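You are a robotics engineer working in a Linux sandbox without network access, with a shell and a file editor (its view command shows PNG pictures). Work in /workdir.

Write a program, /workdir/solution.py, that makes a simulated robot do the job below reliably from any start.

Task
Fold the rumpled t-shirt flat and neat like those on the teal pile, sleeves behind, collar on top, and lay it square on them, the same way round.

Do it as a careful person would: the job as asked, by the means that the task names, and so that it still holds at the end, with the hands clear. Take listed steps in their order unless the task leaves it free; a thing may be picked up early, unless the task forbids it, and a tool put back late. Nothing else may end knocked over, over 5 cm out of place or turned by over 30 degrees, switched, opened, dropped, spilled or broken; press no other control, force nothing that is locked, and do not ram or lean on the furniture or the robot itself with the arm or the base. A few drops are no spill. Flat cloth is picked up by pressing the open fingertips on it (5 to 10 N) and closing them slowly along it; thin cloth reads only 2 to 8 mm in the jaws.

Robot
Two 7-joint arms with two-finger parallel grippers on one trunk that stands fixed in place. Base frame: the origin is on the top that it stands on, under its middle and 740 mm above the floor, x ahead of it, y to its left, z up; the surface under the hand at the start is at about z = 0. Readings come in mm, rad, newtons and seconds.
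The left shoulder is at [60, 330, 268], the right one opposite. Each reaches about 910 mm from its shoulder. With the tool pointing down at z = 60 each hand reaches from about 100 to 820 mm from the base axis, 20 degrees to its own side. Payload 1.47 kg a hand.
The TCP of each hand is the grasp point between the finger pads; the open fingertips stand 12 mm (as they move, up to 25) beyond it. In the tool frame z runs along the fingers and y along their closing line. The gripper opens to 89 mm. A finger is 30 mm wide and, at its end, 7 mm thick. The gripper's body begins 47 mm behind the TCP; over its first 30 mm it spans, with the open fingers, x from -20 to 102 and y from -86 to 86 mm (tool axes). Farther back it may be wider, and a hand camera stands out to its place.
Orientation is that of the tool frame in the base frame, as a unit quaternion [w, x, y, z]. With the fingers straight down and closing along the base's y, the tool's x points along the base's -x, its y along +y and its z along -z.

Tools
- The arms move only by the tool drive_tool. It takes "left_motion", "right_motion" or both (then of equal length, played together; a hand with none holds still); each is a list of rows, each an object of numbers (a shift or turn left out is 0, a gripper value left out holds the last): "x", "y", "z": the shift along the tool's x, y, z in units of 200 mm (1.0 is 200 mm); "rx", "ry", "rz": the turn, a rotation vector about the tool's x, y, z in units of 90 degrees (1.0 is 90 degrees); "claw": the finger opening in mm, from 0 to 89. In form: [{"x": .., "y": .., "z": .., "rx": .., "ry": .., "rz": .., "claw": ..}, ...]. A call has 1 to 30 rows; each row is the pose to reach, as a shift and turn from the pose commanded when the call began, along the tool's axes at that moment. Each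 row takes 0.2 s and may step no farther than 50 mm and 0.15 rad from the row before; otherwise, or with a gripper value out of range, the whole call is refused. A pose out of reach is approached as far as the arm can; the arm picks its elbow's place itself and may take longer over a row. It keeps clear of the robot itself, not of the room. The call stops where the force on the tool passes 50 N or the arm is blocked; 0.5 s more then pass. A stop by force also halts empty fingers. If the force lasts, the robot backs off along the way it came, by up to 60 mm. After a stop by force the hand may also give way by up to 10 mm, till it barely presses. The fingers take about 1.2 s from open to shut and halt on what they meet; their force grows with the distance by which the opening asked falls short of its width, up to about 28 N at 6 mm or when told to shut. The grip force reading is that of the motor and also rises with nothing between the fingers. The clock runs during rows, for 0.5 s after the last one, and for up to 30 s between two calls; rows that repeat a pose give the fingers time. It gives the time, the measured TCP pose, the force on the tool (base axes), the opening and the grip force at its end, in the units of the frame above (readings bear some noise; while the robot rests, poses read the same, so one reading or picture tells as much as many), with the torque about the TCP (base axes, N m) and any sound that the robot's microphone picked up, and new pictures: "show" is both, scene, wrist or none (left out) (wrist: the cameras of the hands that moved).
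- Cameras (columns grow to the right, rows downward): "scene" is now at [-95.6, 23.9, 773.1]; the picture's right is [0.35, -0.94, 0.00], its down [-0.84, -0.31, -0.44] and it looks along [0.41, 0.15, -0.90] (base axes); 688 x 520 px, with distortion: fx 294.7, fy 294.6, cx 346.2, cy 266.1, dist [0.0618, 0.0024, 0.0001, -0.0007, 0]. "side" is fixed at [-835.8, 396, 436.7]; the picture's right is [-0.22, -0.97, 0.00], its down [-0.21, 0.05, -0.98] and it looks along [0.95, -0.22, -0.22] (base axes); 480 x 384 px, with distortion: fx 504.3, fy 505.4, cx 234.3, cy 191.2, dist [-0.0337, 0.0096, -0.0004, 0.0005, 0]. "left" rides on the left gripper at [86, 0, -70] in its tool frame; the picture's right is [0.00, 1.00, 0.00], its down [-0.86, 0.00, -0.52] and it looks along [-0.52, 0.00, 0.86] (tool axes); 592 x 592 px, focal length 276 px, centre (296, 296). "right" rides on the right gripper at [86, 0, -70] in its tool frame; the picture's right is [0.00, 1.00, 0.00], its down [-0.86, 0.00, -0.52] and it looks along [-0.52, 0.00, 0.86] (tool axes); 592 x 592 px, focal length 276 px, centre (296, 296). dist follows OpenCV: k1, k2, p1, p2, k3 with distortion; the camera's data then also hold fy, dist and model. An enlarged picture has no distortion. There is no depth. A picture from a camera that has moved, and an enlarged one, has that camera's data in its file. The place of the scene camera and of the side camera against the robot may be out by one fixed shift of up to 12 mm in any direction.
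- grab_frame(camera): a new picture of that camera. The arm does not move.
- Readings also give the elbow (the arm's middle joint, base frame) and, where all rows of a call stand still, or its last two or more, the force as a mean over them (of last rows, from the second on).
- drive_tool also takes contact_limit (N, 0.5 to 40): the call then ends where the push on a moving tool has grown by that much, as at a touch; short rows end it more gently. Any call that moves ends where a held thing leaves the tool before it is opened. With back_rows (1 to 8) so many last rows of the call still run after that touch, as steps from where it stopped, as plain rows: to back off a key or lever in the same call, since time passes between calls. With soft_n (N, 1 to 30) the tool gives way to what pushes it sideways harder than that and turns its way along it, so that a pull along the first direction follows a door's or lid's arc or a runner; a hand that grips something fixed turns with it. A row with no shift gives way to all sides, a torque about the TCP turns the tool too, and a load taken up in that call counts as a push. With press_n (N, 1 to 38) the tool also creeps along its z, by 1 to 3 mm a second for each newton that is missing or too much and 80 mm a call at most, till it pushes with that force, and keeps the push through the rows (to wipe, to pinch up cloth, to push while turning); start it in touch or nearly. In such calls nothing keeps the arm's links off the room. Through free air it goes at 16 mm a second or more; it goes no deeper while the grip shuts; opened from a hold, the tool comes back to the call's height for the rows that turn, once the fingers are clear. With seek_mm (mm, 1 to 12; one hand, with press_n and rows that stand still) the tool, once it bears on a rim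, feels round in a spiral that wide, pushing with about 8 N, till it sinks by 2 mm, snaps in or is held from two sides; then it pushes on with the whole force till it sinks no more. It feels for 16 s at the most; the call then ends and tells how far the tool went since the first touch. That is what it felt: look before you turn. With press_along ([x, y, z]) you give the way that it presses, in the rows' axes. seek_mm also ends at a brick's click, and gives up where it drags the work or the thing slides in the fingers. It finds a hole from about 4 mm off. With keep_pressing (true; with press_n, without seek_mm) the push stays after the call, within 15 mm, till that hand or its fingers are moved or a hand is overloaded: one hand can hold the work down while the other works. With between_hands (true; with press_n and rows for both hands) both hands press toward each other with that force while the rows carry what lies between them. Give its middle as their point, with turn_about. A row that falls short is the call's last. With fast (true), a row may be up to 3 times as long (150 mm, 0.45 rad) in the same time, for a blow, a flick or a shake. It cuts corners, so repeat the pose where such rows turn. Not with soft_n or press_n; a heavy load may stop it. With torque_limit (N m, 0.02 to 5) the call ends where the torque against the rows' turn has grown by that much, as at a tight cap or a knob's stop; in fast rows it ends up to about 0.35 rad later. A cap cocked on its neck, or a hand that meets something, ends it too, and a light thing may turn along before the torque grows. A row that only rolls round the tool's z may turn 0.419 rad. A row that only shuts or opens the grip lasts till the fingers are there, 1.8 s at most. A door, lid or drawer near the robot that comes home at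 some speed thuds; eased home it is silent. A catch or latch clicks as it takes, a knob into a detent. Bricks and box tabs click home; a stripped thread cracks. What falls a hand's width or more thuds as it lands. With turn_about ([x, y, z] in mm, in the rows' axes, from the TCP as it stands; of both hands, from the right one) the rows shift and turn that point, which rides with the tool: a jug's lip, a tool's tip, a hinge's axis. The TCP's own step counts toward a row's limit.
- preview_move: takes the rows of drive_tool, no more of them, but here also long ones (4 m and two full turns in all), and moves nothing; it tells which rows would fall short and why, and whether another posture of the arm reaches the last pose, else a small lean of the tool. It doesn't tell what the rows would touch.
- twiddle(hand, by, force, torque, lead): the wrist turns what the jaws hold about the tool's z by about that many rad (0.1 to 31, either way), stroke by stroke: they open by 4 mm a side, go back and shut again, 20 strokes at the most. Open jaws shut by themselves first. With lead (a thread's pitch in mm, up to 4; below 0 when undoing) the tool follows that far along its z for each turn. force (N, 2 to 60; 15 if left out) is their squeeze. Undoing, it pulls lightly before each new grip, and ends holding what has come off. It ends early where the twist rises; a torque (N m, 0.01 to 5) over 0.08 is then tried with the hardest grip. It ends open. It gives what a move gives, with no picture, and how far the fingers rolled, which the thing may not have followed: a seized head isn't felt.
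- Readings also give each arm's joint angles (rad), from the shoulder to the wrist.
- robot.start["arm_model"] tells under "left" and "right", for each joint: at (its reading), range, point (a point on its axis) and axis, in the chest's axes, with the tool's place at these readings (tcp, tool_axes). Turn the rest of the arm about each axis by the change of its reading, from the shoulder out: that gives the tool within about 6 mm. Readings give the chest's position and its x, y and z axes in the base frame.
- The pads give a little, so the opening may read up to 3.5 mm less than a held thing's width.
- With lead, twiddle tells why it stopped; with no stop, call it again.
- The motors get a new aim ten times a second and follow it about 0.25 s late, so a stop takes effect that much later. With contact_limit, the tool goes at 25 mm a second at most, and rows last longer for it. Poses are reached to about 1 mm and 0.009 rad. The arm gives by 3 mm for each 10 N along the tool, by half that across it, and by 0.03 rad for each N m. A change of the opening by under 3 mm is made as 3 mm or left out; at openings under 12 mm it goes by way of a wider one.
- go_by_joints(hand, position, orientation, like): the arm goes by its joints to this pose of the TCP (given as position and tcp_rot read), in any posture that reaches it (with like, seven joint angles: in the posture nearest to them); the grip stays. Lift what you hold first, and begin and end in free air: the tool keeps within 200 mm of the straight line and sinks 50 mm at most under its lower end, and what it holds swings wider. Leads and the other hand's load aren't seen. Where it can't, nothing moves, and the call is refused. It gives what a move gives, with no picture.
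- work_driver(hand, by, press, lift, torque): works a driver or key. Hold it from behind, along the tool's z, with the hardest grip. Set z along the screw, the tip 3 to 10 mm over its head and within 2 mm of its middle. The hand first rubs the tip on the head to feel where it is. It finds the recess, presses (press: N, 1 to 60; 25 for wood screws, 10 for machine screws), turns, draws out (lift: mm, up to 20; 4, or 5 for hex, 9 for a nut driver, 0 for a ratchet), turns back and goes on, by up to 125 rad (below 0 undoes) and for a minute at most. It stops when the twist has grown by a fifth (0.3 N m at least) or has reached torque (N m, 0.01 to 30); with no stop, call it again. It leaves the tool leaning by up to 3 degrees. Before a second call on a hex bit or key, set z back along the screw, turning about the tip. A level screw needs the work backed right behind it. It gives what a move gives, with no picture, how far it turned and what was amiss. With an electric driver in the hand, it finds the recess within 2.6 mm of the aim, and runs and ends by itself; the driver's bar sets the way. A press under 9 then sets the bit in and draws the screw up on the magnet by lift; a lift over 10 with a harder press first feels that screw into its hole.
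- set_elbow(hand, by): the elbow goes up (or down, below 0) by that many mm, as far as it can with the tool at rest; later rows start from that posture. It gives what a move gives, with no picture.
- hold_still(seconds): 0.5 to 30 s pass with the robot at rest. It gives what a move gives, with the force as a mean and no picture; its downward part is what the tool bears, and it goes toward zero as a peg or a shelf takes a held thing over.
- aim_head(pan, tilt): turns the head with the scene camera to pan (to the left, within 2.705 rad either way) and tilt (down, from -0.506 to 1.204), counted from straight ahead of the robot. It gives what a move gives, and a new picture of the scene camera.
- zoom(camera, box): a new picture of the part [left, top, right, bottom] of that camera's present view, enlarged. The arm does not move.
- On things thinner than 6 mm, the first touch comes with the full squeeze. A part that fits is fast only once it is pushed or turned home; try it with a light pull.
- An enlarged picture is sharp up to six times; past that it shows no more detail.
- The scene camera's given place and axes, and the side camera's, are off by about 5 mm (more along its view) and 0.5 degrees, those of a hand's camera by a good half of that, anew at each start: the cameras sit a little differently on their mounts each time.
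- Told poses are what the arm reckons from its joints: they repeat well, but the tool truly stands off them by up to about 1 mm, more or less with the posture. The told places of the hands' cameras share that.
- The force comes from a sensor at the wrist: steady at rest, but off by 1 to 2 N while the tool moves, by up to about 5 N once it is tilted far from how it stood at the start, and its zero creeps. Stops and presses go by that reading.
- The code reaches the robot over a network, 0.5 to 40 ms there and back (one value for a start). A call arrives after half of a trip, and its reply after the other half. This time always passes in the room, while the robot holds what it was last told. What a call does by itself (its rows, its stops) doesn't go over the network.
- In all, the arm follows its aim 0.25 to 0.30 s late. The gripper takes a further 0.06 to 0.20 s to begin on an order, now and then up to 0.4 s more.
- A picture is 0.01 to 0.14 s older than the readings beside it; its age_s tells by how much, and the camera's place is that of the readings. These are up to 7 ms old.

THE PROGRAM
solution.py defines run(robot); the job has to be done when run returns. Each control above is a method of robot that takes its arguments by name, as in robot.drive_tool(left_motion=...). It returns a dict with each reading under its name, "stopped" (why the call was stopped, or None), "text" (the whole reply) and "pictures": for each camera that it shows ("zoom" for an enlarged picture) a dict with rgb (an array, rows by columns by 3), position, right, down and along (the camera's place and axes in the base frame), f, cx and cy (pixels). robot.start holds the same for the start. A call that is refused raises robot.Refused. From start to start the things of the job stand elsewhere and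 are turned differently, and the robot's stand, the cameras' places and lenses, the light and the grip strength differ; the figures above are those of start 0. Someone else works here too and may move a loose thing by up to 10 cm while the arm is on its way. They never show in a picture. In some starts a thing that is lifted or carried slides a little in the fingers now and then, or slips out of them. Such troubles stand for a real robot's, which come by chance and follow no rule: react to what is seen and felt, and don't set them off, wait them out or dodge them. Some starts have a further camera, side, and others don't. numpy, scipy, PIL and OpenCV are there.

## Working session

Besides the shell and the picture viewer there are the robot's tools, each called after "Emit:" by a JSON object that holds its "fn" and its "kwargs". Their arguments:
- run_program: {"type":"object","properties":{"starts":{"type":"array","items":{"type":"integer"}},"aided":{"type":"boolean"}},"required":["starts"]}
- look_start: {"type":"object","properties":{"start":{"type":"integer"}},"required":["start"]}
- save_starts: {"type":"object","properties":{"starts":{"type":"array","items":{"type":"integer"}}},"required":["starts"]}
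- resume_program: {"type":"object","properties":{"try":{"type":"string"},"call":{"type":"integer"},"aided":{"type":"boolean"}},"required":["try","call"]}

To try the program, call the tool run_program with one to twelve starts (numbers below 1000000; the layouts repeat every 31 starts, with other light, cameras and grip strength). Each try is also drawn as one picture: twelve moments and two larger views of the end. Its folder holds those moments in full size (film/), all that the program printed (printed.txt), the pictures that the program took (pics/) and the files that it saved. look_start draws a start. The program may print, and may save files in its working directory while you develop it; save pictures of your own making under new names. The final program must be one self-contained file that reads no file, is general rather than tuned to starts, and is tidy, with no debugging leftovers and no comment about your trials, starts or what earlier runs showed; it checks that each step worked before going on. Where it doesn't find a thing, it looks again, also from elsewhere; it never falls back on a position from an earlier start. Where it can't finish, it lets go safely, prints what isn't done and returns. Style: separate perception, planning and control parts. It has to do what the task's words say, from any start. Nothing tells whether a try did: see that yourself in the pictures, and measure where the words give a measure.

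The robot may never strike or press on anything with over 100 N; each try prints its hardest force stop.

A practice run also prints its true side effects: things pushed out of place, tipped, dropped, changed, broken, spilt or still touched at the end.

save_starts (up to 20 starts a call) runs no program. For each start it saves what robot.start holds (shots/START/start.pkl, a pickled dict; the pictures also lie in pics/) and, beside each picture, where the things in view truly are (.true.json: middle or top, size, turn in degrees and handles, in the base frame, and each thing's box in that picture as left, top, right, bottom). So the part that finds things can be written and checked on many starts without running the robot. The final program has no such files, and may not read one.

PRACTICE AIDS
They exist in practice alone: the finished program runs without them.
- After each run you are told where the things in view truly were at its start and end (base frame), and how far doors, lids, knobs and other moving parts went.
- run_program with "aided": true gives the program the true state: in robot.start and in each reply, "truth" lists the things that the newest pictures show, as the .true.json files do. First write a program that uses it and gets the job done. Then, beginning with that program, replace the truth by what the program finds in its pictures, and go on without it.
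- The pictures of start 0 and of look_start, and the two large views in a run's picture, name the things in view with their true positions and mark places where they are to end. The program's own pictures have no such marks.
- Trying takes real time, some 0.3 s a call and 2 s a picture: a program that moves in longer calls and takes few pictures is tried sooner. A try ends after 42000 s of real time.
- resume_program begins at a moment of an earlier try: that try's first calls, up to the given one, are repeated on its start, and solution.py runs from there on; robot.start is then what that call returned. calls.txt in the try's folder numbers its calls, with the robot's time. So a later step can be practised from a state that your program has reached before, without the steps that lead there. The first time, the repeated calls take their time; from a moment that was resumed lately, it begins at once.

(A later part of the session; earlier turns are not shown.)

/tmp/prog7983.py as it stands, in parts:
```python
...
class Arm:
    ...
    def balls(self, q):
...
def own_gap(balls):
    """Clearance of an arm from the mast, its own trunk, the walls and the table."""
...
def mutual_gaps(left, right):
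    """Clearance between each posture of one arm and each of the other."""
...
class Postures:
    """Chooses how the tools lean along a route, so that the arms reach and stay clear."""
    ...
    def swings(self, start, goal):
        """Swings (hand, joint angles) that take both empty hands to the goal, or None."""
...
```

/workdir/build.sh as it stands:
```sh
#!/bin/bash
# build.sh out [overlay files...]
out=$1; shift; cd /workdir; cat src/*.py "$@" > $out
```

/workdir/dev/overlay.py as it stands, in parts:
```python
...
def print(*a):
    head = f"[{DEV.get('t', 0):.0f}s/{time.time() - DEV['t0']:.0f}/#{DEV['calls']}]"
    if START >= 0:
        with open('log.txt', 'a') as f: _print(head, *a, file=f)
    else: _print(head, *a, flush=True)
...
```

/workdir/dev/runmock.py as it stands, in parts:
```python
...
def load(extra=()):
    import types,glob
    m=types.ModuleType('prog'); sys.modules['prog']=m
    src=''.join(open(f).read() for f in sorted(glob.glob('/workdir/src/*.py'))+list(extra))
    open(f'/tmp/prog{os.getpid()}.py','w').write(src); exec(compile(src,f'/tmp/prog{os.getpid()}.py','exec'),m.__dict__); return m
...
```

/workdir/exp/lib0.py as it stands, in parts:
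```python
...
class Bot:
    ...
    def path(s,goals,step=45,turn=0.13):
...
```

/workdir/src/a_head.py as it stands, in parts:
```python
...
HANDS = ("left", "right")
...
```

```bash
cd /workdir; cat src/d_errands.py
```

```text
# ============================================================= planning: the errands

LEVEL = (-24, 0, 24)
UPRIGHT = dict(roll=(0, 0, 0), pitch=LEVEL)
SITES_TRIED = 12
FARTHEST = 560      # for cloth that both hands are to pick up again
OVERHANG = 100      # that the open shirt may hang over the table's far edge

# The hand camera's place, and the middle of its view beside the fingers, in the tool's axes.
CAMERA, CLEAR_VIEW, LOOK_HEIGHT = vec(86, 0, -70), vec(-0.23, 0, 0.973), 480

# Zigzags as (offset from the pack's middle, height of the fingertips).  Cloth that is
# lowered as fast as it is moved sideways lies down where it touches, and turns where
# the hands turn.
HALVING = [(-112, 265), (-102, 228), (100, 12)]
STACKING = [(82, 380), (57, 355), (-122, 183), (-16, 104), (84, 14)]
SIDE_PINCHES = (40, -94)    # along the pack
SIDE_LINE = 92              # across it


@dataclass
class Errand:
    """Pinch the cloth, carry it and lay it down.

    A landing is a list of stops: it starts with the cloth hanging, and its last two
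    take the opened hands away.  If widest is set, the cloth is first drawn taut.  The
    collar comes to lie to the left (1) or right (-1) of the landing's heading.
    """
    name: str
    hands: tuple
    pinch: Stop
    opening: float
    landings: callable
    widest: float = 0
    collar: int = 0
    landing: list = None
    plan: Plan = None


def stop_at(frame, across, height, gap=0, **lean):
    return Stop(raised(frame.world((0, across)), height), frame.heading, gap, **lean)


def uncrossed(heading):
    """A heading from the right hand to the left, counted so that a turn never crosses the arms."""
    return 90 + wrap(heading - 90)


def pair_pinches(places):
    """The ways to pinch two places at once: (stop, index of the left hand's place)."""
    ways = [(uncrossed(heading_of(places[i] - places[1 - i])), i) for i in (0, 1)]
    return [(Stop(raised(places.mean(0), 0), heading, norm(places[0] - places[1]), **UPRIGHT), i)
            for heading, i in sorted(ways, key=lambda way: abs(way[0] - 90)) if abs(heading - 90) < 140]


def zigzag(frame, sense, base, gap, path, least_roll):
    """A landing along a path that counts to the frame's left (sense 1) or right (-1)."""
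    *turns, (end, low) = path
    trailing = tuple(sorted(-sense * roll for roll in (least_roll, 33, 45)))
    return [stop_at(frame, sense * across, base + height, gap, pitch=LEVEL) for across, height in turns] + [
        stop_at(frame, sense * end, base + low, gap, roll=trailing, pitch=LEVEL),
        stop_at(frame, sense * (end + 20), base + low + 55, gap, roll=trailing, pitch=LEVEL),
        stop_at(frame, sense * end, base + 180, max(gap, 220))]


def drag(site, gap, hang, depth):
    """A landing that sets the cloth's lower edge down up to so far beyond the site, and draws the rest to it.

    What finds no room is heaped under the hands.
    """
    depth, top = min(depth, hang - 15), hang + 20
    path = [(-depth, top), (0, max(top - 1.08 * depth, 30)), (0, 25), (0, 80), (-25, 180)]
    return [stop_at(site, across, height, gap) for across, height in path]


def berth_for(pile):
    """The nearest place at which both hands reach a pile that stands too far to one side."""
    across, y = toward(pile.heading + 90), np.copysign(390, pile.origin[1])
    x = pile.origin[0] + (y - pile.origin[1]) * across[0] / across[1]
    return Frame(vec(np.clip(x, 280, 340), y), pile.heading)


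class Planner:
    """Finds places on the table for each errand, and routes there that the arms can go."""

    def __init__(self, postures, table, pile):
        self.postures, self.pile, self.pack_sites = postures, pile, {}
        self.sides = [(hand, side) for hand in HANDS for side in (1, -1)
                      if self.can(self.stacking(hand, side))]
        self.berth = pile if self.sides else berth_for(pile)
        self.reserved = hull_mask(np.r_[pile_points(pile, 15), pile_points(self.berth, 15)])
        free = ~self.reserved
        feet = [(arm.shoulder, 70) for arm in postures.arms.values()] + [(ball, 50) for ball in MAST[-3:]]
        for centre, radius in feet:
            free &= norm(GRID - centre[:2]) > radius
        self.clear = depth_inside(free & (GRID[..., 0] < ROOM_X[1]))
        self.room = depth_inside(free & table & (GRID[..., 0] < FARTHEST))

    def can(self, route, hands=HANDS):
        return self.postures.plan(route, hands, self.postures.rest, self.pile)

    def sites(self, footprint, fringe, headings, forward, apart=35):
        """Frames with the footprint on the free table, the handiest first.

        The fringe may hang over the table's edge, but not lie on anything.
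        """
        centres, found, tried = rectangle((140, 520), (-520, 520), 20), [], []
        for heading in headings:
            room, clear = (sample(layer, centres[:, None] + Frame(vec(0, 0), heading).world(spots)).min(1)
                           for layer, spots in ((self.room, footprint), (self.clear, fringe)))
            cost = (np.abs(centres - (forward, 0)) @ (1.3, 1) + 2 * abs(abs(heading) - 90)
                    - 3 * np.minimum(clear, 25))
            fits = (room > 0) & (clear > 0)
            found += [(c, Frame(centre, heading)) for c, centre in zip(cost[fits], centres[fits])]
        for _, site in sorted(found, key=lambda f: f[0]):
            if all(site.heading != t.heading or norm(site.origin - t.origin) > apart for t in tried):
                tried.append(site)
                yield site

    def within_reach(self, places):
        """Whether places on the table are neither too near to a shoulder nor too far from one."""
        apart = np.array([norm(places - arm.shoulder[:2]) for arm in self.postures.arms.values()])
        return 140 < apart.min() and apart.max() < 900

    def pick(self, pinch, hands):
        """The stops down to a pinch, or None if the hands can't get there."""
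        fingers = [Frame(pinch.tip(h)[:2], pinch.heading).world(rectangle((-5, 5), (-25, 25))) for h in hands]
        if pinch.centre[2] == 0 and not sample(self.clear, np.array(fingers)).all():
            return None
        above = Stop(pinch.centre + (0, 0, 170), pinch.heading, pinch.gap and max(pinch.gap, 200), (-30, 0, 30))
        stops = [above] + [replace(pinch, centre=pinch.centre + (0, 0, z)) for z in (70, 15)]
        return stops if self.can(stops, hands) else None

    def settle(self, errand):
        """The errand with the first landing that can be planned, or None."""
        pinch, pick = errand.pinch, self.pick(errand.pinch, errand.hands)
        landings = errand.landings(max(pinch.gap, 0.9 * errand.widest)) if pick else []
        for landing in itertools.islice(landings, SITES_TRIED):
            hover = replace(landing[0], gap=pinch.gap)
            lift = replace(hover, centre=raised(pinch.centre, min(hover.centre[2], 330)), heading=pinch.heading)
            plan = self.can(pick + [lift, hover] + landing, errand.hands)
            if plan and all(self.postures.swings(end, self.postures.rest) is not None
                            for end in (plan.first, plan.last)):
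                return replace(errand, landing=landing, plan=plan)
        return None

    def resettle(self, errand, gap, joints, hang=None, front_up=False):
        """The errand planned on from where the cloth hangs, for the hands' true gap, or None.

        A drag is fitted to the length that hangs.  A shirt that will land front up is not
        taken by its far end again, so that end may hang over the table's edge.
        """
        same = [replace(stop, gap=gap) for stop in errand.landing]
        site = Frame(same[-3].centre[:2], same[-3].heading)
        depth = norm(same[0].centre[:2] - site.origin)
        extras = (OVERHANG, OVERHANG / 2, 0) if front_up else (0,)
        fitted = [drag(site, gap, hang, depth + extra) for extra in extras] if hang else []
        for landing in itertools.islice(itertools.chain(fitted, [same], errand.landings(gap)), SITES_TRIED):
            plan = self.postures.plan(same[:1] + landing, errand.hands, joints, self.pile, errand.plan.flips)
            if plan:
                return replace(errand, landing=landing, plan=plan)
        return None

    # ------------------------------------------------------------------- landings

    def trails(self, heading, outward):
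        """Landings that lay cloth out in a line behind the tip by which it hangs from one hand."""
        line = rectangle((-225, 235), (-75, 75))
        headings = [h for h in (90, -90, 70, -70, 110, -110) if abs(wrap(h - outward)) <= 110]
        for site in self.sites(line, np.r_[line, rectangle((-280, 280), (-40, 40))], headings, 320):
            yield [Stop(raised(site.world((along, 0)), height), heading + wrap(site.heading - outward))
                   for along, height in ((-270, 550), (225, 25), (225, 80), (225, 180))]

    def drags(self, gap, hang, width):
        """Landings that draw the cloth toward the robot, the long and handy ones first."""
        found = []
        for depth in np.arange(hang - 15, 180, -20):
            sites = self.sites(rectangle((-gap / 2, gap / 2), (35 - depth, 10)),
                               rectangle((-width / 2, width / 2), (-depth, 35)), (90, 75, 105), 260)
            found += [(abs(site.origin[1]) + 2 * abs(site.heading - 90) - 3 * depth, drag(site, gap, hang, depth))
                      for site in itertools.islice(sites, 5)]
        return filter(self.can, (landing for _, landing in sorted(found, key=lambda f: f[0])))

    def halvings(self, gap, collar, onward):
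        """Landings that halve the shirt where the onward errand can take it up."""
        body = rectangle((-125, 125), (-105, 105))
        whole = np.r_[rectangle((-160, 160), (-112, 112)), rectangle((-200, 200), (-50, 50))]
        headings = np.arange(15, 166, 15) if onward == self.stack else (0, 15, 30, 45, 135, 150, 165, 180)
        sites = (site for site in self.sites(body, whole, headings, 330, 25) if self.within_reach(site.world(body)))
        for site in itertools.islice(sites, 45):
            landing, key = zigzag(site, -collar, 0, gap, HALVING, 0), (*site.origin, site.heading, collar, onward)
            if key not in self.pack_sites:
                pack = Frame(site.origin, site.heading + 90 * collar)
                self.pack_sites[key] = bool(self.can(landing) and onward(pack))
            if self.pack_sites[key]:
                yield landing

    def stacking(self, collar_hand, side):
        """The landing on the pile for a pack held at its left (side 1) or right (-1)."""
        ahead = SIDE[collar_hand]
        frame = Frame(self.pile.world((np.mean(SIDE_PINCHES), 0)), uncrossed(self.pile.heading + 90 - 90 * ahead))
        return zigzag(frame, side * ahead, PILE_TOP, np.ptp(SIDE_PINCHES), STACKING, 15)

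    @staticmethod
    def side_pinch(pack, collar_hand, side):
        return Stop(raised(pack.world((np.mean(SIDE_PINCHES), side * SIDE_LINE)), 0),
                    uncrossed(pack.heading + 90 - 90 * SIDE[collar_hand]), np.ptp(SIDE_PINCHES), **UPRIGHT)

    # -------------------------------------------------------------------- errands

    def draw_out(self, place, heading, height=0):
        """Hang the shirt from one point and lay it out in a line."""
        hands = sorted(HANDS, key=lambda h: SIDE[h] * (self.pile.origin[1] - 0.3 * place[1]))
        return first_of(self.settle(Errand("draw out", (hand,), Stop(raised(place, height), turned, **UPRIGHT), 50,
                                           lambda _, turned=turned: self.trails(turned, heading)))
                        for hand in hands for turned in heading + vec(0, 45, -45, 90))

    def spread(self, ends):
        """Hold the shirt taut by its ends and lay what hangs between them out flat."""
        return first_of(self.settle(Errand("spread", HANDS, pinch, 45, lambda gap: self.drags(gap, 300, gap + 30),
                                           SLEEVE_SPAN)) for pinch, _ in pair_pinches(ends))

    def lay(self, places, by_hem):
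        """Hold the shirt by its hem or its shoulders and lay it out open."""
        hang, widest, collar = (BODY_LENGTH, BODY_WIDTH, -1) if by_hem else (BODY_LENGTH - 15, SHOULDER_SPAN + 35, 1)
        return first_of(self.settle(Errand("lay", HANDS, pinch, 45, lambda gap: self.drags(gap, hang, 390),
                                           widest, collar)) for pinch, _ in pair_pinches(places))

    def halve(self, fold, onward):
        """Lift the open shirt by its fold line and lay it down with the lower half underneath."""
        def errand(pinch, collar):
            return Errand("halve", HANDS, pinch, 45, lambda gap: self.halvings(gap, collar, onward),
                          FOLD_SPAN + 25, collar)
        return first_of(self.settle(errand(pinch, 1 if left_place else -1))
                        for pinch, left_place in pair_pinches(fold.world([(0, FOLD_SPAN / 2), (0, -FOLD_SPAN / 2)])))

    def turn(self, pack):
        """Lift the halved shirt by its fold and lay it down so that it can be stacked."""
        return self.halve(Frame(pack.world((14 - PACK_LENGTH / 2, 0)), pack.heading), self.stack)

    def stack(self, pack):
        """Hold the halved shirt along one side and lay it on the pile with both sides under."""
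        return first_of(self.settle(Errand("stack", HANDS, self.side_pinch(pack, *way), 45,
                                           lambda _, way=way: [self.stacking(*way)])) for way in self.sides)

    def push(self, start, end):
        """A plan that slides the pile along one of its axes by open fingers at its foot, or None."""
        line, length = Frame(start, heading_of(end - start)), norm(end - start)
        behind = np.abs(toward(line.heading - self.pile.heading)) @ (PACK_LENGTH, PACK_WIDTH) / 2 + 16
        path = [(-40, 180), (-40, 60), (-25, 10), (length, 10), (length - 25, 15), (length - 40, 180)]
        route = [Stop(raised(line.world((along - behind, 0)), height), line.heading, 0, (-15, 0, 15), (-24, -24, 0))
                 for along, height in path]
        return self.postures.plan(route, ("left" if start[1] > 0 else "right",), self.postures.rest, None)

    def pushes(self, start, end):
        """The pushes that take the pile from one place to another, around the arm's foot."""
        ahead, aside = Frame(start, self.pile.heading).local(end)[:, None] * self.pile.axes()
        corner = max(start + ahead, start + aside,
                     key=lambda c: min(norm(c - arm.shoulder[:2]) for arm in self.postures.arms.values()))
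        return filter(None, (self.push(a, b) for a, b in ((start, corner), (corner, end)) if norm(b - a) > 15))


def first_of(candidates):
    return next((c for c in candidates if c is not None), None)


def plan_look(postures, place):
    """A hand and the joint angles of both arms for looking down on a place, or None."""
    turns = np.array(list(itertools.product(range(-180, 180, 30), range(-30, 31, 15), range(-36, 13, 12))))
    tool, found = tool_axes(*turns.T, 0), []
    sight = tool @ CLEAR_VIEW
    tcp = raised(place, 0) + sight * LOOK_HEIGHT / sight[:, 2:] - tool @ CAMERA
    slant = np.degrees(np.arccos(np.minimum(-sight[:, 2], 1)))
    for hand, away in itertools.product(HANDS, (postures.rest, postures.aside)):
        arm, other = postures.arms[hand], postures.arms[OTHER[hand]].balls(away[OTHER[hand]][None])
        q, miss = arm.reach(tcp, tool)
        balls = arm.balls(q)
        in_view = np.maximum(260 - norm(balls[:, :HAND.start, :2] - place), 0) * (balls[:, :HAND.start, 2] < 400)
        cost = (postures.discomfort(hand, q, balls) + crowding(mutual_gaps(balls, other)[:, 0]) + (slant / 6) ** 2
                + 3 * np.abs(np.sin(np.radians(turns[:, 0]))) + np.abs(turns[:, 0]) / 60 + in_view.sum(1) / 100
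                + 3 * (away is postures.aside) - SIDE[hand] * place[1] / 150 + 1e4 * (miss > 1))
        found += [(cost[k], hand, {**away, hand: q[k]}) for k in np.argsort(cost)[:3] if cost[k] < 1e3]
    return first_of((hand, joints) for _, hand, joints in sorted(found, key=lambda f: f[0])
                    if postures.swings(postures.rest, joints) is not None)
```

```bash
cd /workdir; cat src/e_control.py; cat dev/overlay.py; cat dev/x13.py; cat dev/log.sh; ls dev runs
```

```text
# ========================================================================= control

HOLDING = 0.8       # least opening with cloth in the jaws
TWO_LAYERS = 5.0    # and with both layers of the halved shirt
PUSHING = 70        # opening for sliding the pile
STRETCH = 0.9       # newtons for each mm by which taut cloth is stretched


class Mishap(Exception):
    """A step did not go as planned; the next look decides how to go on."""


class Body:
    """Moves the robot and keeps its latest readings."""

    def __init__(self, robot, postures):
        self.robot, self.postures, self.now = robot, postures, dict(robot.start)
        self.head = np.array(robot.start["pictures"]["scene"]["position"])

    def call(self, tool, **arguments):
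        try:
            reply = getattr(self.robot, tool)(**arguments)
        except self.robot.Refused as refusal:
            raise Mishap(f"{tool} was refused: {refusal}") from refusal
        self.now.update(reply)
        return reply

    def joints(self):
        return {h: np.array(self.now[h + "_joint angles"]) for h in HANDS}

    def pose(self, hand):
        turn = Rotation.from_quat(np.roll(self.now[hand + "_tcp_rot"], -1))
        return np.array(self.now[hand + "_position"]), turn.as_matrix()

    def tip(self, hand):
        tcp, tool = self.pose(hand)
        return tcp + FINGERTIP * tool[:, 2]

    def holds(self, hand):
        return HOLDING < self.now[hand + "_opening"] < 20

    def picture(self, hand):
        return self.call("grab_frame", camera=hand)["pictures"][hand]

    def row(self, hand, pose, claw):
        tcp, tool = self.pose(hand)
        shift = tool.T @ (pose[0] - tcp) / 200
        turn = Rotation.from_matrix(tool.T @ pose[1]).as_rotvec() / (np.pi / 2)
        row = dict(zip(("x", "y", "z", "rx", "ry", "rz"), np.r_[shift, turn].tolist()))
        return row if claw is None else {**row, "claw": claw}

    def rows_through(self, goals, stride):
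        starts = [{h: self.pose(h) for h in goals[0]}] + goals
        return [row for a, b in zip(starts, goals) for row in rows_between(a, b, stride)]

    def drive(self, goals, stride=47, claw=None, **options):
        """Move through the poses; returns why the robot stopped early, if it did."""
        rows = self.rows_through(goals, stride)
        motions = {h + "_motion": [self.row(h, row[h], claw) for row in rows[:30]] for h in goals[0]}
        stopped = self.call("drive_tool", **motions, **options)["stopped"]
        return stopped if stopped or len(rows) <= 30 else self.drive(rows[30:], stride, claw, **options)

    def follow(self, goals, stride=47, claw=None):
        """Move through the poses with the elbows kept up, and make sure of arriving."""
        if all(norm(self.pose(h)[0] - tcp) < 2 and np.allclose(self.pose(h)[1], tool, atol=0.03)
               for goal in goals for h, (tcp, tool) in goal.items()):
            return
        rows = self.rows_through(goals, stride)
        while rows:
            count = self.postures.rows_till_sag(rows, self.joints())
            stopped = self.drive(rows[:count], stride, claw)
            if stopped or any(norm(self.pose(h)[0] - tcp) > 15 for h, (tcp, _) in rows[count - 1].items()):
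                raise Mishap(stopped or "an arm fell short")
            for hand in goals[0]:
                if self.postures.sagged(hand, self.joints()[hand], 0.75):
                    self.call("set_elbow", hand=hand, by=150)
            rows = rows[count:]

    def shifted(self, shifts):
        return [{h: (self.pose(h)[0] + shift, self.pose(h)[1]) for h, shift in shifts.items()}]

    def grip(self, hands, openings, **options):
        self.call("drive_tool", **{h + "_motion": [{"claw": float(w)} for w in openings] for h in hands}, **options)

    def assume(self, joints):
        """Take both empty hands to these postures."""
        swings = self.postures.swings(self.joints(), joints)
        if swings is None:
            raise Mishap("the arms have no clear way")
        for hand, goal in swings:
            self.swing(hand, goal)

    def swing(self, hand, goal):
        """Go to a posture by the joints, or by rows along the same way if the robot finds none."""
        tcps, tools = self.postures.arms[hand].forward(np.linspace(self.joints()[hand], goal, 9)[1:])[:2]
        try:
            stopped = self.call("go_by_joints", hand=hand, position=tcps[-1].tolist(), like=goal.tolist(),
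                                orientation=np.roll(Rotation.from_matrix(tools[-1]).as_quat(), 1).tolist())["stopped"]
        except Mishap:
            stopped = self.follow([{hand: pose} for pose in zip(tcps, tools)])
        if stopped:
            raise Mishap(stopped)

    def glance(self, point):
        """A picture from the head, turned toward a point."""
        sight = point - self.head
        return self.call("aim_head", pan=np.radians(heading_of(sight)).item(),
                         tilt=min(np.arctan2(-sight[2], norm(sight[:2])).item(), 1.2))["pictures"]["scene"]

    def pinch(self, hands, opening, force=7):
        """Press the fingertips on the cloth and close them slowly along it."""
        self.grip(hands, [opening] * 7 + list(opening * vec(0.75, 0.5, 0.25, 0)), press_n=force)
        for _ in range(2):
            for hand in hands:
                if self.now[hand + "_opening"] > 12:
                    self.grip([hand], self.now[hand + "_opening"] * vec(0.5, 0), press_n=force)
        self.check_hold(hands)

    def take_both_layers(self, hands):
        """Pinch again, wider and harder, with each hand that has only the upper layer."""
        for opening in (56, 66):
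            thin = [h for h in hands if self.now[h + "_opening"] < TWO_LAYERS]
            if thin:
                self.grip(thin, [opening])
                self.pinch(thin, opening, 10)

    def check_hold(self, hands):
        if not all(self.holds(h) for h in hands):
            raise Mishap("a hand has no cloth")

    def tauten(self, widest):
        """Move the hands apart till the cloth pulls, then ease it; returns their gap."""
        line = self.tip("left") - self.tip("right")
        if widest > norm(line):
            self.drive(self.shifted({h: SIDE[h] * unit(line) * (widest - norm(line)) / 2 for h in HANDS}),
                       4.5, contact_limit=3)
        pull = np.mean([-SIDE[h] * unit(line) @ self.now[h + "_contact_force"] for h in HANDS])
        if pull > 1.5:
            self.follow(self.shifted({h: -SIDE[h] * unit(line) * (pull / STRETCH + 4) / 2 for h in HANDS}))
        return norm(self.tip("left") - self.tip("right"))

    def let_go(self):
        """Open the hands that are shut, low over the table if they can get there, and raise them."""
        hands = [h for h in HANDS if self.now[h + "_opening"] < 20]
        back = min(0, 360 - max([self.tip(h)[0] for h in hands], default=0))
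        for height, pull in ((100, back), (100, 0), (200, 0)):
            down = self.shifted({h: vec(pull, 0, min(height - self.tip(h)[2], 0)) for h in hands})
            if any(self.holds(h) for h in hands) and self.postures.track(down, self.joints())[0]:
                self.drive(down)
                break
        if hands:
            self.grip(hands, [50])
        up = {h: vec(0, 0, 170 - self.tip(h)[2]) for h in HANDS if self.tip(h)[2] < 160}
        if up:
            self.drive(self.shifted(up))


# ========================================================================= the job

ROUNDS = 30
MOST_MISSES = 7     # in a row, before the job is given up
MOST_LAYS = 3       # in a row, before the shirt is drawn out anew


class Job:
    """Looks, chooses the errand that brings the shirt nearest to done, and runs it."""

    def __init__(self, robot):
        self.postures = Postures(robot.start)
        self.body = Body(robot, self.postures)
        self.table = self.planner = self.place = self.home = None
        self.done, self.misses = [], 0

    def look(self, place):
        """A picture from above a place."""
        found = plan_look(self.postures, place[:2] + 25 * min(self.misses, 2) * toward(130 * self.misses))
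        if found is None:
            raise Mishap("there is no pose to look from")
        hand, joints = found
        self.body.assume(joints)
        if self.body.now[hand + "_opening"] < 80:
            self.body.grip([hand], [89])
        return self.body.picture(hand)

    def sweep(self):
        """Pictures of the table from more and more places."""
        for place in ((340, 330), (340, -330)):
            yield self.look(place)
        for place in ((300, 0), (260, 560), (260, -560), (450, 200), (450, -200)):
            if self.table is None or sample(self.table, place):
                yield self.look(place)

    def survey(self):
        """Find the table and the pile."""
        pictures = []
        for picture in self.sweep():
            pictures.append(picture)
            if len(pictures) > 1:
                self.table = find_table(View(pictures, 0))
                pile = first_of(find_pile([p]) for p in pictures[::-1])
                if pile and self.table is not None and self.measure_pile(pile.origin):
                    return
        raise Mishap("the pile was not found")

    def measure_pile(self, place):
        """Take the pile's place from straight above; returns whether it was found."""
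        pile = find_pile([self.look(place)])
        if pile and norm(pile.origin - place) > 40:
            pile = find_pile([self.look(pile.origin)])
        if pile:
            self.planner = Planner(self.postures, self.table, pile)
        return pile is not None

    def find_shirt(self):
        """The loose shirt seen from above, or None if it is not on the table."""
        def spot(pictures):
            if View(pictures, PILE_TOP - 5).bare(pile_points(self.planner.pile, -25)):
                self.survey()
            return Shirt.find(pictures, self.table, self.planner.pile)

        first = [] if self.place is None else [self.look(self.place)]
        for picture in itertools.chain(first, self.sweep()):
            shirt, pictures = spot([picture]), [picture]
            if shirt and norm(shirt.middle - picture["position"][:2]) > 150:
                pictures = [self.look(shirt.middle)]
                shirt = spot(pictures)
            if shirt and len(shirt.hidden()) > 0.1 * len(shirt.outline.points):
                shirt = spot(pictures + [self.look(shirt.hidden().mean(0))])
            if shirt:
                return shirt
        return None

    def lays_in_a_row(self):
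        return len(list(itertools.takewhile(lambda errand: errand.name == "lay", self.done[::-1])))

    def options(self, shirt):
        """The errands that would help, best first; None for those that can't be planned."""
        if shirt is None:
            pile = self.planner.pile
            yield self.planner.draw_out(pile.world((55, 50)), pile.heading, PILE_TOP + 15)
            return
        names = [errand.name for errand in self.done]
        if names and self.done[-1].collar and self.misses < 3:
            yield from self.next_steps(shirt, self.done[-1])
        if self.lays_in_a_row() < MOST_LAYS and self.misses < 2:
            for by_hem, places in ((False, shirt.shoulders()), (True, shirt.hem())):
                if places is not None:
                    yield self.planner.lay(places, by_hem)
        ends = np.array([shirt.inward(end, 18 + 8 * self.misses)[0] for end in shirt.ends()])
        if names[-1:] == ["draw out"] and norm(ends[0] - ends[1]) > 270 and self.misses < 2:
            yield self.planner.spread(ends)
        tips = shirt.tips()
        for k in range(len(tips)):
            yield self.planner.draw_out(*shirt.inward(tips[(k + self.misses) % len(tips)], 18))

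    def next_steps(self, shirt, last):
        """The errands that follow on a shirt which was laid out open or halved."""
        heading = last.landing[0].heading + 90 * last.collar
        if last.name == "halve":
            pack = shirt.pack(heading)
            if pack and self.measure_pile(self.planner.pile.origin):
                yield self.planner.stack(pack) or self.planner.turn(pack)
            return
        body = shirt.body(heading)
        fold = body and shirt.fold_line(body)
        if fold:
            yield self.planner.halve(fold, self.planner.stack) or self.planner.halve(fold, self.planner.turn)
        elif body and self.lays_in_a_row() < MOST_LAYS + 2:
            by_hem = last.collar > 0
            places = shirt.end_places(body, -last.collar, HEM_SPAN if by_hem else SHOULDER_SPAN)
            yield None if places is None else self.planner.lay(places, by_hem)

    def adjust(self, errand):
        """Draw the hanging shirt taut, and fit the landing to how it hangs."""
        body, hang = self.body, ()
        gap = body.tauten(errand.widest)
        body.check_hold(HANDS)
        if errand.name == "lay":
            left, right = body.tip("left"), body.tip("right")
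            hang = hanging(body.glance((left + right) / 2 - (0, 0, 200)), left, right)
        errand = self.planner.resettle(errand, gap, body.joints(), *hang)
        if errand is None:
            raise Mishap("there is no way to lay the shirt down")
        return errand

    def carry_out(self, errand, shirt):
        body, hands = self.body, errand.hands
        above, near, down, lift, hover = errand.plan.legs[:5]
        body.assume(errand.plan.first)
        if shirt and View([body.picture(h) for h in hands], 4).bare(shirt.core):
            raise Mishap("the shirt has been moved")
        body.follow(above + near + down, 40, errand.opening)
        body.pinch(hands, errand.opening)
        if errand.name == "stack":
            body.take_both_layers(hands)
        body.follow(lift + hover)
        body.check_hold(hands)
        if errand.widest:
            errand = self.adjust(errand)
        self.place = (errand.landing[0].centre + errand.landing[-3].centre)[:2] / 2
        *lay, withdraw, rise = errand.plan.legs[-len(errand.landing):]
        for leg in lay:
            body.follow(leg, 28 if errand.name in ("halve", "stack") else 40)
            body.check_hold(hands)
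        body.grip(hands, [28 if errand.name == "stack" else 40])
        self.done.append(errand)
        body.follow(withdraw + rise, 30)

    def slide_pile(self, start, end):
        for plan in self.planner.pushes(start, end):
            self.body.assume(plan.first)
            self.body.follow(sum(plan.legs, []), 20, PUSHING)

    def fetch_pile(self):
        """Slide the pile to where both hands reach it."""
        pile, berth = self.planner.pile, self.planner.berth
        self.home = self.home or pile
        self.slide_pile(pile.origin, berth.origin)
        if not self.measure_pile(berth.origin):
            self.survey()

    def restore_pile(self):
        """Slide the pile back if it was fetched; returns whether it is in its place."""
        if self.home is None:
            return True
        between = (self.home.origin + self.planner.pile.origin) / 2
        cells = Stack(self.look(between), between).cells
        if cells is None:
            raise Mishap("the pile is not to be seen")
        if norm(cells.mean(0) - self.home.origin) < 30:
            return True
        self.slide_pile(cells.mean(0), self.home.origin)
        return False

    def advance(self):
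        """Do one errand; returns whether the shirt lies neatly on the pile after it."""
        if self.planner is None:
            self.survey()
        shirt = self.find_shirt()
        if shirt and not self.planner.sides and not self.planner.reserved[shirt.region].any():
            self.fetch_pile()
            return False
        errand = first_of(self.options(shirt))
        if errand is None:
            raise Mishap("no way was found to take hold of the shirt")
        self.carry_out(errand, shirt)
        self.misses = 0
        if errand.name != "stack":
            return False
        pile = self.planner.pile
        faults = Stack(self.look(pile.origin), pile.origin).faults(pile)
        if faults:
            print("The shirt has to be folded again:", " and ".join(faults))
        return not faults

    def persist(self, step, tries):
        """Repeat a step till it reports success; returns whether it did."""
        self.misses = 0
        for _ in range(tries):
            try:
                if step():
                    return True
            except Mishap as mishap:
                print("A step went wrong:", mishap)
                self.misses += 1
                with contextlib.suppress(Mishap):
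                    self.body.let_go()
                if self.misses == MOST_MISSES:
                    break
        return False


def run(robot):
    job = Job(robot)
    if job.persist(job.advance, ROUNDS):
        print("The shirt lies folded on the pile.")
    else:
        print("Not done: the shirt is not folded neatly on the pile.")
    if not job.persist(job.restore_pile, 4):
        print("Not done: the pile is not back in its place.")



# ---- development overlay
import os, pickle, time
DEV = dict(t0=time.time(), n=0, truth=None, hook=None, calls=0, legs=0)
try:
    START = int(os.path.basename(os.getcwd()).split('start')[1].split('_')[0])
except Exception:
    START = -1
_print = print
def print(*a):
    head = f"[{DEV.get('t', 0):.0f}s/{time.time() - DEV['t0']:.0f}/#{DEV['calls']}]"
    if START >= 0:
        with open('log.txt', 'a') as f: _print(head, *a, file=f)
    else: _print(head, *a, flush=True)
def keep(tag, pic, **more):
    DEV['n'] += 1
    if START >= 0 or DEV.get('dir'):
        name = f"{DEV.get('dir', '.')}/{DEV['n']:03d}_{tag.replace(' ', '')}"
        cv2.imwrite(name + '.png', pic['rgb'][..., ::-1])
        pickle.dump(dict(pic={k: v for k, v in pic.items() if k != 'rgb'}, truth=DEV['truth'], **more), open(name + '.pkl', 'wb'))
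_call = Body.call
def call(self, tool, **k):
    DEV['calls'] += 1
    r = _call(self, tool, **k); DEV['t'] = r.get('t', DEV.get('t', 0))
    if r.get('truth'): DEV['truth'] = r['truth']
    if r.get('stopped'): print('   stopped:', r['stopped'])
    for line in r.get('text', '').split('\n'):
        if tool != 'set_elbow' and any(w in line for w in ('reach', 'sound', 'slid', 'thud')): print('   !', line[:200])
    return r
Body.call = call
def state(b, tag):
    print('  ', tag, *[f"{h[0]}: {b.tip(h).round()} z={b.pose(h)[1][:, 2].round(2)} o={b.now[h + '_opening']} F={b.now[h + '_contact_force']}" for h in HANDS])
def true_shirt():
    return next((t for t in DEV['truth'] or [] if t['name'] == 'teal t-shirt'), None)
def scene(job, tag, at):
    b = job.body
    if DEV['hook']: return DEV['hook'](tag)
    d = np.array(at, float) - (-100, 0, 780); pan, tilt = np.arctan2(d[1], d[0] + 60), min(1.2, np.arctan2(-d[2], norm(d[:2])))
    if abs(pan - b.now['head pan, tilt'][0]) + abs(tilt - b.now['head pan, tilt'][1]) > 0.35: b.call('aim_head', pan=float(pan), tilt=float(tilt))
    keep(tag + '_scene', b.call('zoom', camera='scene', box=[140, 105, 548, 415])['pictures']['zoom'])
_look = Job.look
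def look(self, place):
    p = _look(self, place); pile = self.planner and self.planner.pile; e = self.done[-1] if self.done else None
    keep('look', p, pile=pile and (pile.origin, pile.heading), last=e.name if e else 'start', heading=e and e.landing[0].heading + 90 * e.collar); return p
Job.look = look
_mp = Job.measure_pile
def measure_pile(self, place):
    r = _mp(self, place)
    print('pile', r and (self.planner.pile.origin.round(1), round(self.planner.pile.heading, 1), self.planner.sides), [(t['centre'], t['yaw'] + 90) for t in DEV['truth'] or [] if t['name'].startswith('folded')])
    return r
Job.measure_pile = measure_pile
def brief(x):
    return (x.origin.round().tolist(), round(float(x.heading))) if isinstance(x, Frame) else (None if x is None else np.round(x).tolist())
def logged(name):
    f = getattr(Shirt, name)
    def g(self, *a):
        r = f(self, *a); print('     ', name, brief(r)); return r
    setattr(Shirt, name, g)
for _n in ('shoulders', 'hem', 'body', 'fold_line', 'end_places', 'pack', 'print_in'): logged(_n)
_options = Job.options
def options(self, shirt):
    if shirt:
        e = shirt.ends(); t = true_shirt()
        print(f"shirt (picture {DEV['n']}) at {shirt.middle.round()} area {len(shirt.cells) * 4 / 100:.0f} seen {shirt.outline.seen.mean():.2f} len {norm(e[0] - e[1]):.0f}")
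        if START >= 0:
            with open('states.txt', 'a') as f: f.write(f"{DEV['n']}\n")
        if t: print('      truth', {k: t[k] for k in ('own_corners', 'neck', 'top_z')})
    for e in _options(self, shirt):
        if e is None: print('   an option has no plan')
        yield e
Job.options = options
_co = Job.carry_out
def carry_out(self, e, shirt):
    print('ERRAND', e.name, e.collar, e.hands, 'pinch', e.pinch.centre.round(), round(e.pinch.heading), round(e.pinch.gap), 'landing', e.landing[0].centre.round(), e.landing[-3].centre.round(), round(e.landing[0].heading), e.plan.flips)
    DEV.update(job=self, errand=e, legs=0)
    _co(self, e, shirt)
Job.carry_out = carry_out
_pinch = Body.pinch
def pinch(self, hands, opening, force=7):
    try: _pinch(self, hands, opening, force)
    finally:
        state(self, 'pinched'); DEV['legs'] = 1
        if DEV['hook']: DEV['hook']('pinched')
        elif DEV['errand'].name in ('stack',):
            for h in hands: keep('pinched_' + h, self.picture(h))
Body.pinch = pinch
_ch = Body.check_hold
def check_hold(self, hands):
    if DEV['legs']:
        DEV['legs'] += 1; e = DEV['errand']; state(self, 'held')
        if DEV['hook'] or e.name == 'stack' or (e.name == 'halve' and DEV['legs'] in (3, 6)):
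            scene(DEV['job'], e.name, raised(e.landing[0].centre, 170))
            if e.name == 'stack' and not DEV['hook']: keep('held', self.picture(hands[0]))
    _ch(self, hands)
Body.check_hold = check_hold
_sf = Stack.faults
def faults(self, pile):
    r = _sf(self, pile); t = true_shirt(); print('STACKED', r, t)
    if self.cells is not None: print('   seen extent', pile.local(self.cells).min(0).round(), pile.local(self.cells).max(0).round(), 'prints', [pile.local(c.mean(0)).round() for c in self.view.prints()])
    if t: print('   local corners', pile.local(np.array(t.get('corners', [[0, 0]]))).round().tolist(), 'neck', pile.local(np.array(t['neck'])).round(), 'own', pile.local(np.array(t['own_corners'])).round().tolist())
    scene(DEV['job'], 'final', raised(pile.origin, 50))
    if not DEV['hook']:
        b = DEV['job'].body
        for h in HANDS: keep('final_' + h, b.picture(h))
    return r
Stack.faults = faults
_hanging = hanging
def hanging(picture, left, right):
    r = _hanging(picture, left, right); print('      hanging', r); keep('hang', picture, left=left, right=right); return r
_adj = Job.adjust
def adjust(self, e):
    e = _adj(self, e); print('      fitted', e.landing[0].centre.round(), e.landing[-3].centre.round(), round(e.landing[0].heading), round(e.landing[0].gap)); return e
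Job.adjust = adjust
_slide = Job.slide_pile
def slide_pile(self, a, b):
    print('SLIDE', a.round(), b.round()); _slide(self, a, b); state(self.body, 'slid')
Job.slide_pile = slide_pile


# ---- experiment 11
ROUNDS = 12
def pack(self, heading):
    fold = straight_line(self.outline.facing(heading + 180), 120)
    if fold is None: print('      no fold edge'); return None
    frame = Frame(fold.origin, heading + wrap(2 * (fold.heading - 90 - heading)) / 2)
    middle, cells = self.print_in(frame), frame.local(self.cells)
    if middle is None: return None
    length = cells[np.abs(cells[:, 1] - middle[1]) < 70, 0].max()
    pack = Frame(frame.world((length / 2, middle[1])), frame.heading); t = true_shirt()
    print(f'      PACK {brief(pack)} length {length:.0f} print {middle[0]:.0f} covers {self.covers(pack, (-90, 60), (-135, 135))}', t and ('neck', brief(pack.local(np.array(t['neck']))), 'own', brief(pack.local(np.array(t['own_corners'])))))
    return pack if abs(length - PACK_LENGTH) < 40 else None
Shirt.pack = pack
#!/bin/bash
r=$1; shift
for s in "$@"; do echo "=== $s"; grep -v "held\|truth\|print_in\| None$\|changed by as much\|pinched" /workdir/runs/${r}_start$s/log.txt | sed 's/np.float64//g; s/array//g; s/F=\[[^]]*\]//g; s/\.0\b//g; s/  */ /g; s/(.left., .right.)//; s/\/[0-9]*\/#/#/; s/{.*}$//; s/shirt (picture \([0-9]*\)) at .* area/pic\1 area/' | cut -c1-150; done
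dev:
__pycache__
an1.py
an2.py
an3.py
arm.py
cal1.py
cal2.py
cover.py
feas.py
feas2.py
final.py
log.sh
looks.py
model.py
overlay.py
plan1.py
runmock.py
states.py
why2.py
why3.py
why4.py
why5.py
whyfail.py
x10.py
x11.py
x12.py
x13.py

runs:
002_start1
004_start7
005_start2
005_start4
005_start7
006_start7
007_start1
007_start104
007_start106
007_start11
007_start13
007_start2
007_start33
007_start42
007_start44
007_start7
007_start73
007_start75
008_start1
008_start11
008_start13
008_start19
008_start30
008_start38
008_start42
008_start44
008_start61
008_start7
008_start73
008_start75
009_start1
009_start11
009_start126
009_start13
009_start2
009_start20
009_start30
009_start33
009_start5
009_start64
009_start7
009_start95
010_start0
010_start1
010_start12
010_start13
010_start2
010_start22
010_start25
010_start28
010_start29
010_start3
010_start4
010_start7
011_start1
011_start10
011_start12
011_start16
011_start2
011_start22
011_start25
011_start26
011_start29
011_start3
011_start4
011_start7
012_start0
012_start1
012_start10
012_start11
012_start2
012_start3
012_start4
012_start5
012_start6
012_start7
012_start8
012_start9
013_start135
013_start137
013_start157
013_start32
013_start34
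013_start40
013_start46
013_start50
013_start56
013_start60
013_start62
013_start92
```

```bash
cd /workdir; cat dev/log.sh > /dev/null; dev/log.sh 013 34 | head -20; ls shots | tr '\n' ' '; cat dev/cover.py; cat dev/final.py; cat dev/states.py
```

```text
=== 34
[0s#0] A step went wrong: the arms have no clear way
[0s#0] A step went wrong: the arms have no clear way
[0s#0] A step went wrong: the arms have no clear way
[0s#0] A step went wrong: the arms have no clear way
[0s#0] A step went wrong: the arms have no clear way
[0s#0] A step went wrong: the arms have no clear way
[0s#0] A step went wrong: the arms have no clear way
[0s#0] Not done: the shirt is not folded neatly on the pile.
0 1 10 11 12 13 14 15 16 17 18 19 2 20 21 22 23 24 25 26 27 28 29 3 30 31 32 33 34 35 36 37 38 39 4 5 6 7 8 9 import sys; sys.path.insert(0,'/workdir/dev'); from plan1 import *
def mid(e): return Frame((e.landing[0].centre[:2]*100+e.landing[-3].centre[:2]*112)/212,e.landing[0].heading+90*e.collar)
def show(e): return e and f"{mid(e).origin.round()} {e.landing[0].heading:.0f}"
for L in (range(int(sys.argv[1]),31,2) if len(sys.argv)==2 else map(int,sys.argv[2:])):
    P=planner(L); out=[]
    if not P.sides: print(L,'no sides'); continue
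    t=time.time(); l=next(P.drags(275,412,390),None); site=Frame(l[2].centre[:2],l[2].heading); depth=norm(l[0].centre[:2]-site.origin)
    out.append(f"drag {site.origin.round()} {site.heading} d{depth:.0f} {time.time()-t:.0f}s")
    far=site.world([(125,35-depth),(-125,35-depth)]); out.append('flip '+str(bool(P.lay(far,False))))
    for c in(-1,1):
        t=time.time(); d=min(depth+100,397)-20; fold=Frame(site.world((0,-d+205)),site.heading+90*c)
        e=P.halve(fold,P.stack); txt='direct'
        if not e:
            e=P.halve(fold,P.turn); txt='TURN'
        out.append(f"{txt} {show(e)} {time.time()-t:.0f}s")
    print(L,EDGE[L],P.pile.origin.round(),round(P.pile.heading),' | '.join(out),flush=True)
"""final.py run starts... : top-down of the stacked shirt with the true pile's outline"""
import sys; sys.path.insert(0,'/workdir/dev'); from looks import *
import ast
def view(f,c,h,z,mm=0.8,half=170):
    d=load(f); F=Frame(np.array(c[:2]),h); g=F.world(half-np.moveaxis(np.indices((int(2*half/mm),)*2),0,-1)*mm)
    im=cv2.remap(d['pic']['rgb'][...,::-1],pixels(d['pic'],raised(g,z)).astype(np.float32),None,cv2.INTER_CUBIC)
    for m,col in((0,(255,255,255)),(15,(0,0,255))): cv2.rectangle(im,(int((half-94.5-m)/mm),int((half-114.5-m)/mm)),(int((half+94.5+m)/mm),int((half+114.5+m)/mm)),col,1)
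    return im
if __name__=='__main__':
  ims=[];lab=[]
  for s in sys.argv[2:]:
    F=f'/workdir/runs/{sys.argv[1]}_start{s}' if '_' not in s else f'/workdir/runs/{s}'; L=open(F+'/log.txt').read()
    if 'STACKED' not in L: continue
    for g in sorted(glob.glob(F+'/*_final_scene.png')):
        f=F+'/%03d_look.png'%(int(g.split('/')[-1][:3])-1); d=load(f); im=view(f,*d['pile'],52); ims.append(np.clip(im.astype(float)*1.35,0,255).astype(np.uint8)); lab.append(s)
  cv2.imwrite('/workdir/view/a.png',mont(ims,min(4,len(ims)),470,lab))
"""All shirt states seen in runs, as (name, after, Shirt, truth, picture record)."""
import sys; sys.path.insert(0,'/workdir/dev'); from looks import *
def states(run,starts=None,only=None):
    for folder in sorted(glob.glob(f'/workdir/runs/{run}_start*'),key=lambda f:int(f.split('start')[1])):
        s=int(folder.split('start')[1])
        if starts and s not in starts: continue
        fs=sorted(glob.glob(folder+'/[0-9]*.png')); last='start'
        ns=[int(x) for x in open(folder+'/states.txt')] if os.path.exists(folder+'/states.txt') else None
        for f,g in zip(fs,fs[1:]+['']):
            if 'look' in f and (int(os.path.basename(f)[:3]) in ns if ns else 'look' not in g):
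                d=load(f); last=d.get('last',last).replace(' ','')
                if only and last not in only: continue
                if d['pile']:
                    sh=Shirt.find([d['pic']],np.ones(GRID.shape[:2],bool),Frame(*d['pile']))
                    if sh:
                        if not d['shirt']: d['shirt']=dict(centre=[*sh.middle,0],own_corners=[],neck=[0,0,0])
                        yield f"{s}/{os.path.basename(f)[:3]}",last,sh,d['shirt'],d
            elif 'scene' in f: last=os.path.basename(f)[4:].split('_')[0]
def mark(im,d,pts,col,half=(230,300),mm=2,r=5):
    c=np.array(d['shirt']['centre'][:2])
    for p in np.atleast_2d(pts):
        q=(c+half-p[:2])/mm; cv2.circle(im,(int(q[1]),int(q[0])),r,col,1 if r>2 else -1)
if __name__=='__main__':
    run=sys.argv[1]; rows=[]
    for s in map(int,sys.argv[2:]):
        ims=[];lab=[]
        for n,last,sh,t,d in states(run,[s]):
            if last=='start': continue
            im=topdown(d); ims.append(im); lab.append(n+' '+last)
        for k in range(0,len(ims),8):
            part=ims[k:k+8]; rows.append(mont(part+[0*ims[0]]*(8-len(part)),8,250,lab[k:k+8]+['']*(8-len(part))))
    cv2.imwrite('/workdir/view/a.png',np.vstack(rows))
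```

```bash
cd /workdir; ./build.sh /tmp/sol.py; cat > dev/starts.py <<'EOF'
import sys, pickle, numpy as np
sys.path.insert(0,'/tmp'); import importlib, sol
from sol import *
for s in range(40):
    st = pickle.load(open(f'/workdir/shots/{s}/start.pkl','rb'))
    P = Postures(st); j = {h: np.array(st[h+'_joint angles']) for h in HANDS}
    L,R = (P.arms[h].balls(j[h][None]) for h in HANDS)
    sw = P.swings(j, P.rest)
    print(s, 'own', own_gap(L).round(), own_gap(R).round(), 'mut', mutual_gaps(L,R).round(), 'pos', np.round(st['left_position']), np.round(st['right_position']), 'sw', None if sw is None else len(sw))
EOF
python dev/starts.py
```

```text
0 own [42.] [58.] mut [[273.]] pos [346. 369. 344.] [500.   4. 336.] sw 3
1 own [116.] [120.] mut [[242.]] pos [375. 111. 304.] [ 438. -229.  329.] sw 5
2 own [92.] [113.] mut [[340.]] pos [426. 346. 305.] [380. -94. 363.] sw 2
3 own [135.] [101.] mut [[237.]] pos [391. -25. 364.] [ 388. -447.  346.] sw 3
4 own [107.] [99.] mut [[185.]] pos [366. 138. 343.] [ 361. -153.  334.] sw 2
5 own [96.] [126.] mut [[287.]] pos [462. -29. 338.] [ 412. -490.  258.] sw 3
6 own [129.] [121.] mut [[182.]] pos [319. -30. 365.] [ 398. -503.  292.] sw 3
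7 own [125.] [134.] mut [[257.]] pos [433. 483. 352.] [390.  32. 329.] sw 3
8 own [96.] [119.] mut [[280.]] pos [462. -30. 274.] [ 403. -458.  275.] sw 3
9 own [132.] [116.] mut [[213.]] pos [385. -73. 307.] [ 386. -511.  313.] sw 3
10 own [98.] [126.] mut [[276.]] pos [459. -55. 234.] [ 415. -488.  285.] sw 3
11 own [65.] [133.] mut [[250.]] pos [343. 478. 365.] [387.  59. 292.] sw 3
12 own [132.] [103.] mut [[217.]] pos [385. -74. 305.] [ 376. -480.  357.] sw 3
13 own [35.] [96.] mut [[292.]] pos [334. 416. 352.] [462.  31. 295.] sw 3
14 own [104.] [102.] mut [[245.]] pos [454. -89. 288.] [ 384. -455.  352.] sw 3
15 own [95.] [73.] mut [[294.]] pos [462. -15. 325.] [ 371. -427.  328.] sw 3
16 own [96.] [111.] mut [[308.]] pos [462. -26. 293.] [ 378. -533.  290.] sw 3
17 own [96.] [118.] mut [[304.]] pos [463. -12. 339.] [ 440. -466.  295.] sw 3
18 own [96.] [36.] mut [[292.]] pos [461. -34. 235.] [ 326. -401.  360.] sw 3
19 own [123.] [121.] mut [[211.]] pos [433. 164. 300.] [ 438. -151.  256.] sw 2
20 own [121.] [134.] mut [[251.]] pos [421. 461. 362.] [390.  33. 324.] sw 3
21 own [133.] [31.] mut [[233.]] pos [387. -61. 290.] [ 293. -422.  304.] sw 3
22 own [95.] [126.] mut [[308.]] pos [463.  13. 282.] [ 427. -478.  300.] sw 3
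23 own [132.] [106.] mut [[202.]] pos [384. -76. 338.] [ 398. -438.  326.] sw 3
24 own [127.] [121.] mut [[186.]] pos [320. -25. 365.] [ 398. -502.  296.] sw 3
25 own [95.] [117.] mut [[287.]] pos [462.  -0. 282.] [ 441. -465.  264.] sw 3
26 own [120.] [134.] mut [[259.]] pos [423. 481. 258.] [389.  49. 343.] sw 3
27 own [133.] [118.] mut [[213.]] pos [386. -64. 336.] [ 439. -485.  298.] sw 3
28 own [114.] [124.] mut [[209.]] pos [380.  94. 301.] [ 408. -219.  296.] sw 2
29 own [132.] [42.] mut [[212.]] pos [318. -36. 364.] [ 331. -409.  363.] sw 3
30 own [62.] [97.] mut [[291.]] pos [349. 438. 331.] [461.  42. 262.] sw 3
31 own [64.] [99.] mut [[291.]] pos [339. 454. 355.] [459.  60. 262.] sw 3
32 own [93.] [86.] mut [[307.]] pos [412. 209. 288.] [ 341. -193.  357.] sw 2
33 own [124.] [100.] mut [[194.]] pos [433. 233. 310.] [458. -63. 259.] sw 3
34 own [95.] [87.] mut [[205.]] pos [463. -10. 257.] [ 357. -295.  320.] sw None
35 own [80.] [117.] mut [[225.]] pos [352. 171. 336.] [ 442. -140.  257.] sw 2
36 own [31.] [110.] mut [[235.]] pos [527.  28. 317.] [ 371. -407.  356.] sw 5
37 own [128.] [84.] mut [[196.]] pos [319. -29. 365.] [ 372. -454.  359.] sw 3
38 own [104.] [95.] mut [[341.]] pos [402. 485. 281.] [463.   1. 324.] sw 3
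39 own [103.] [121.] mut [[264.]] pos [455. -86. 263.] [ 398. -502.  307.] sw 3
```

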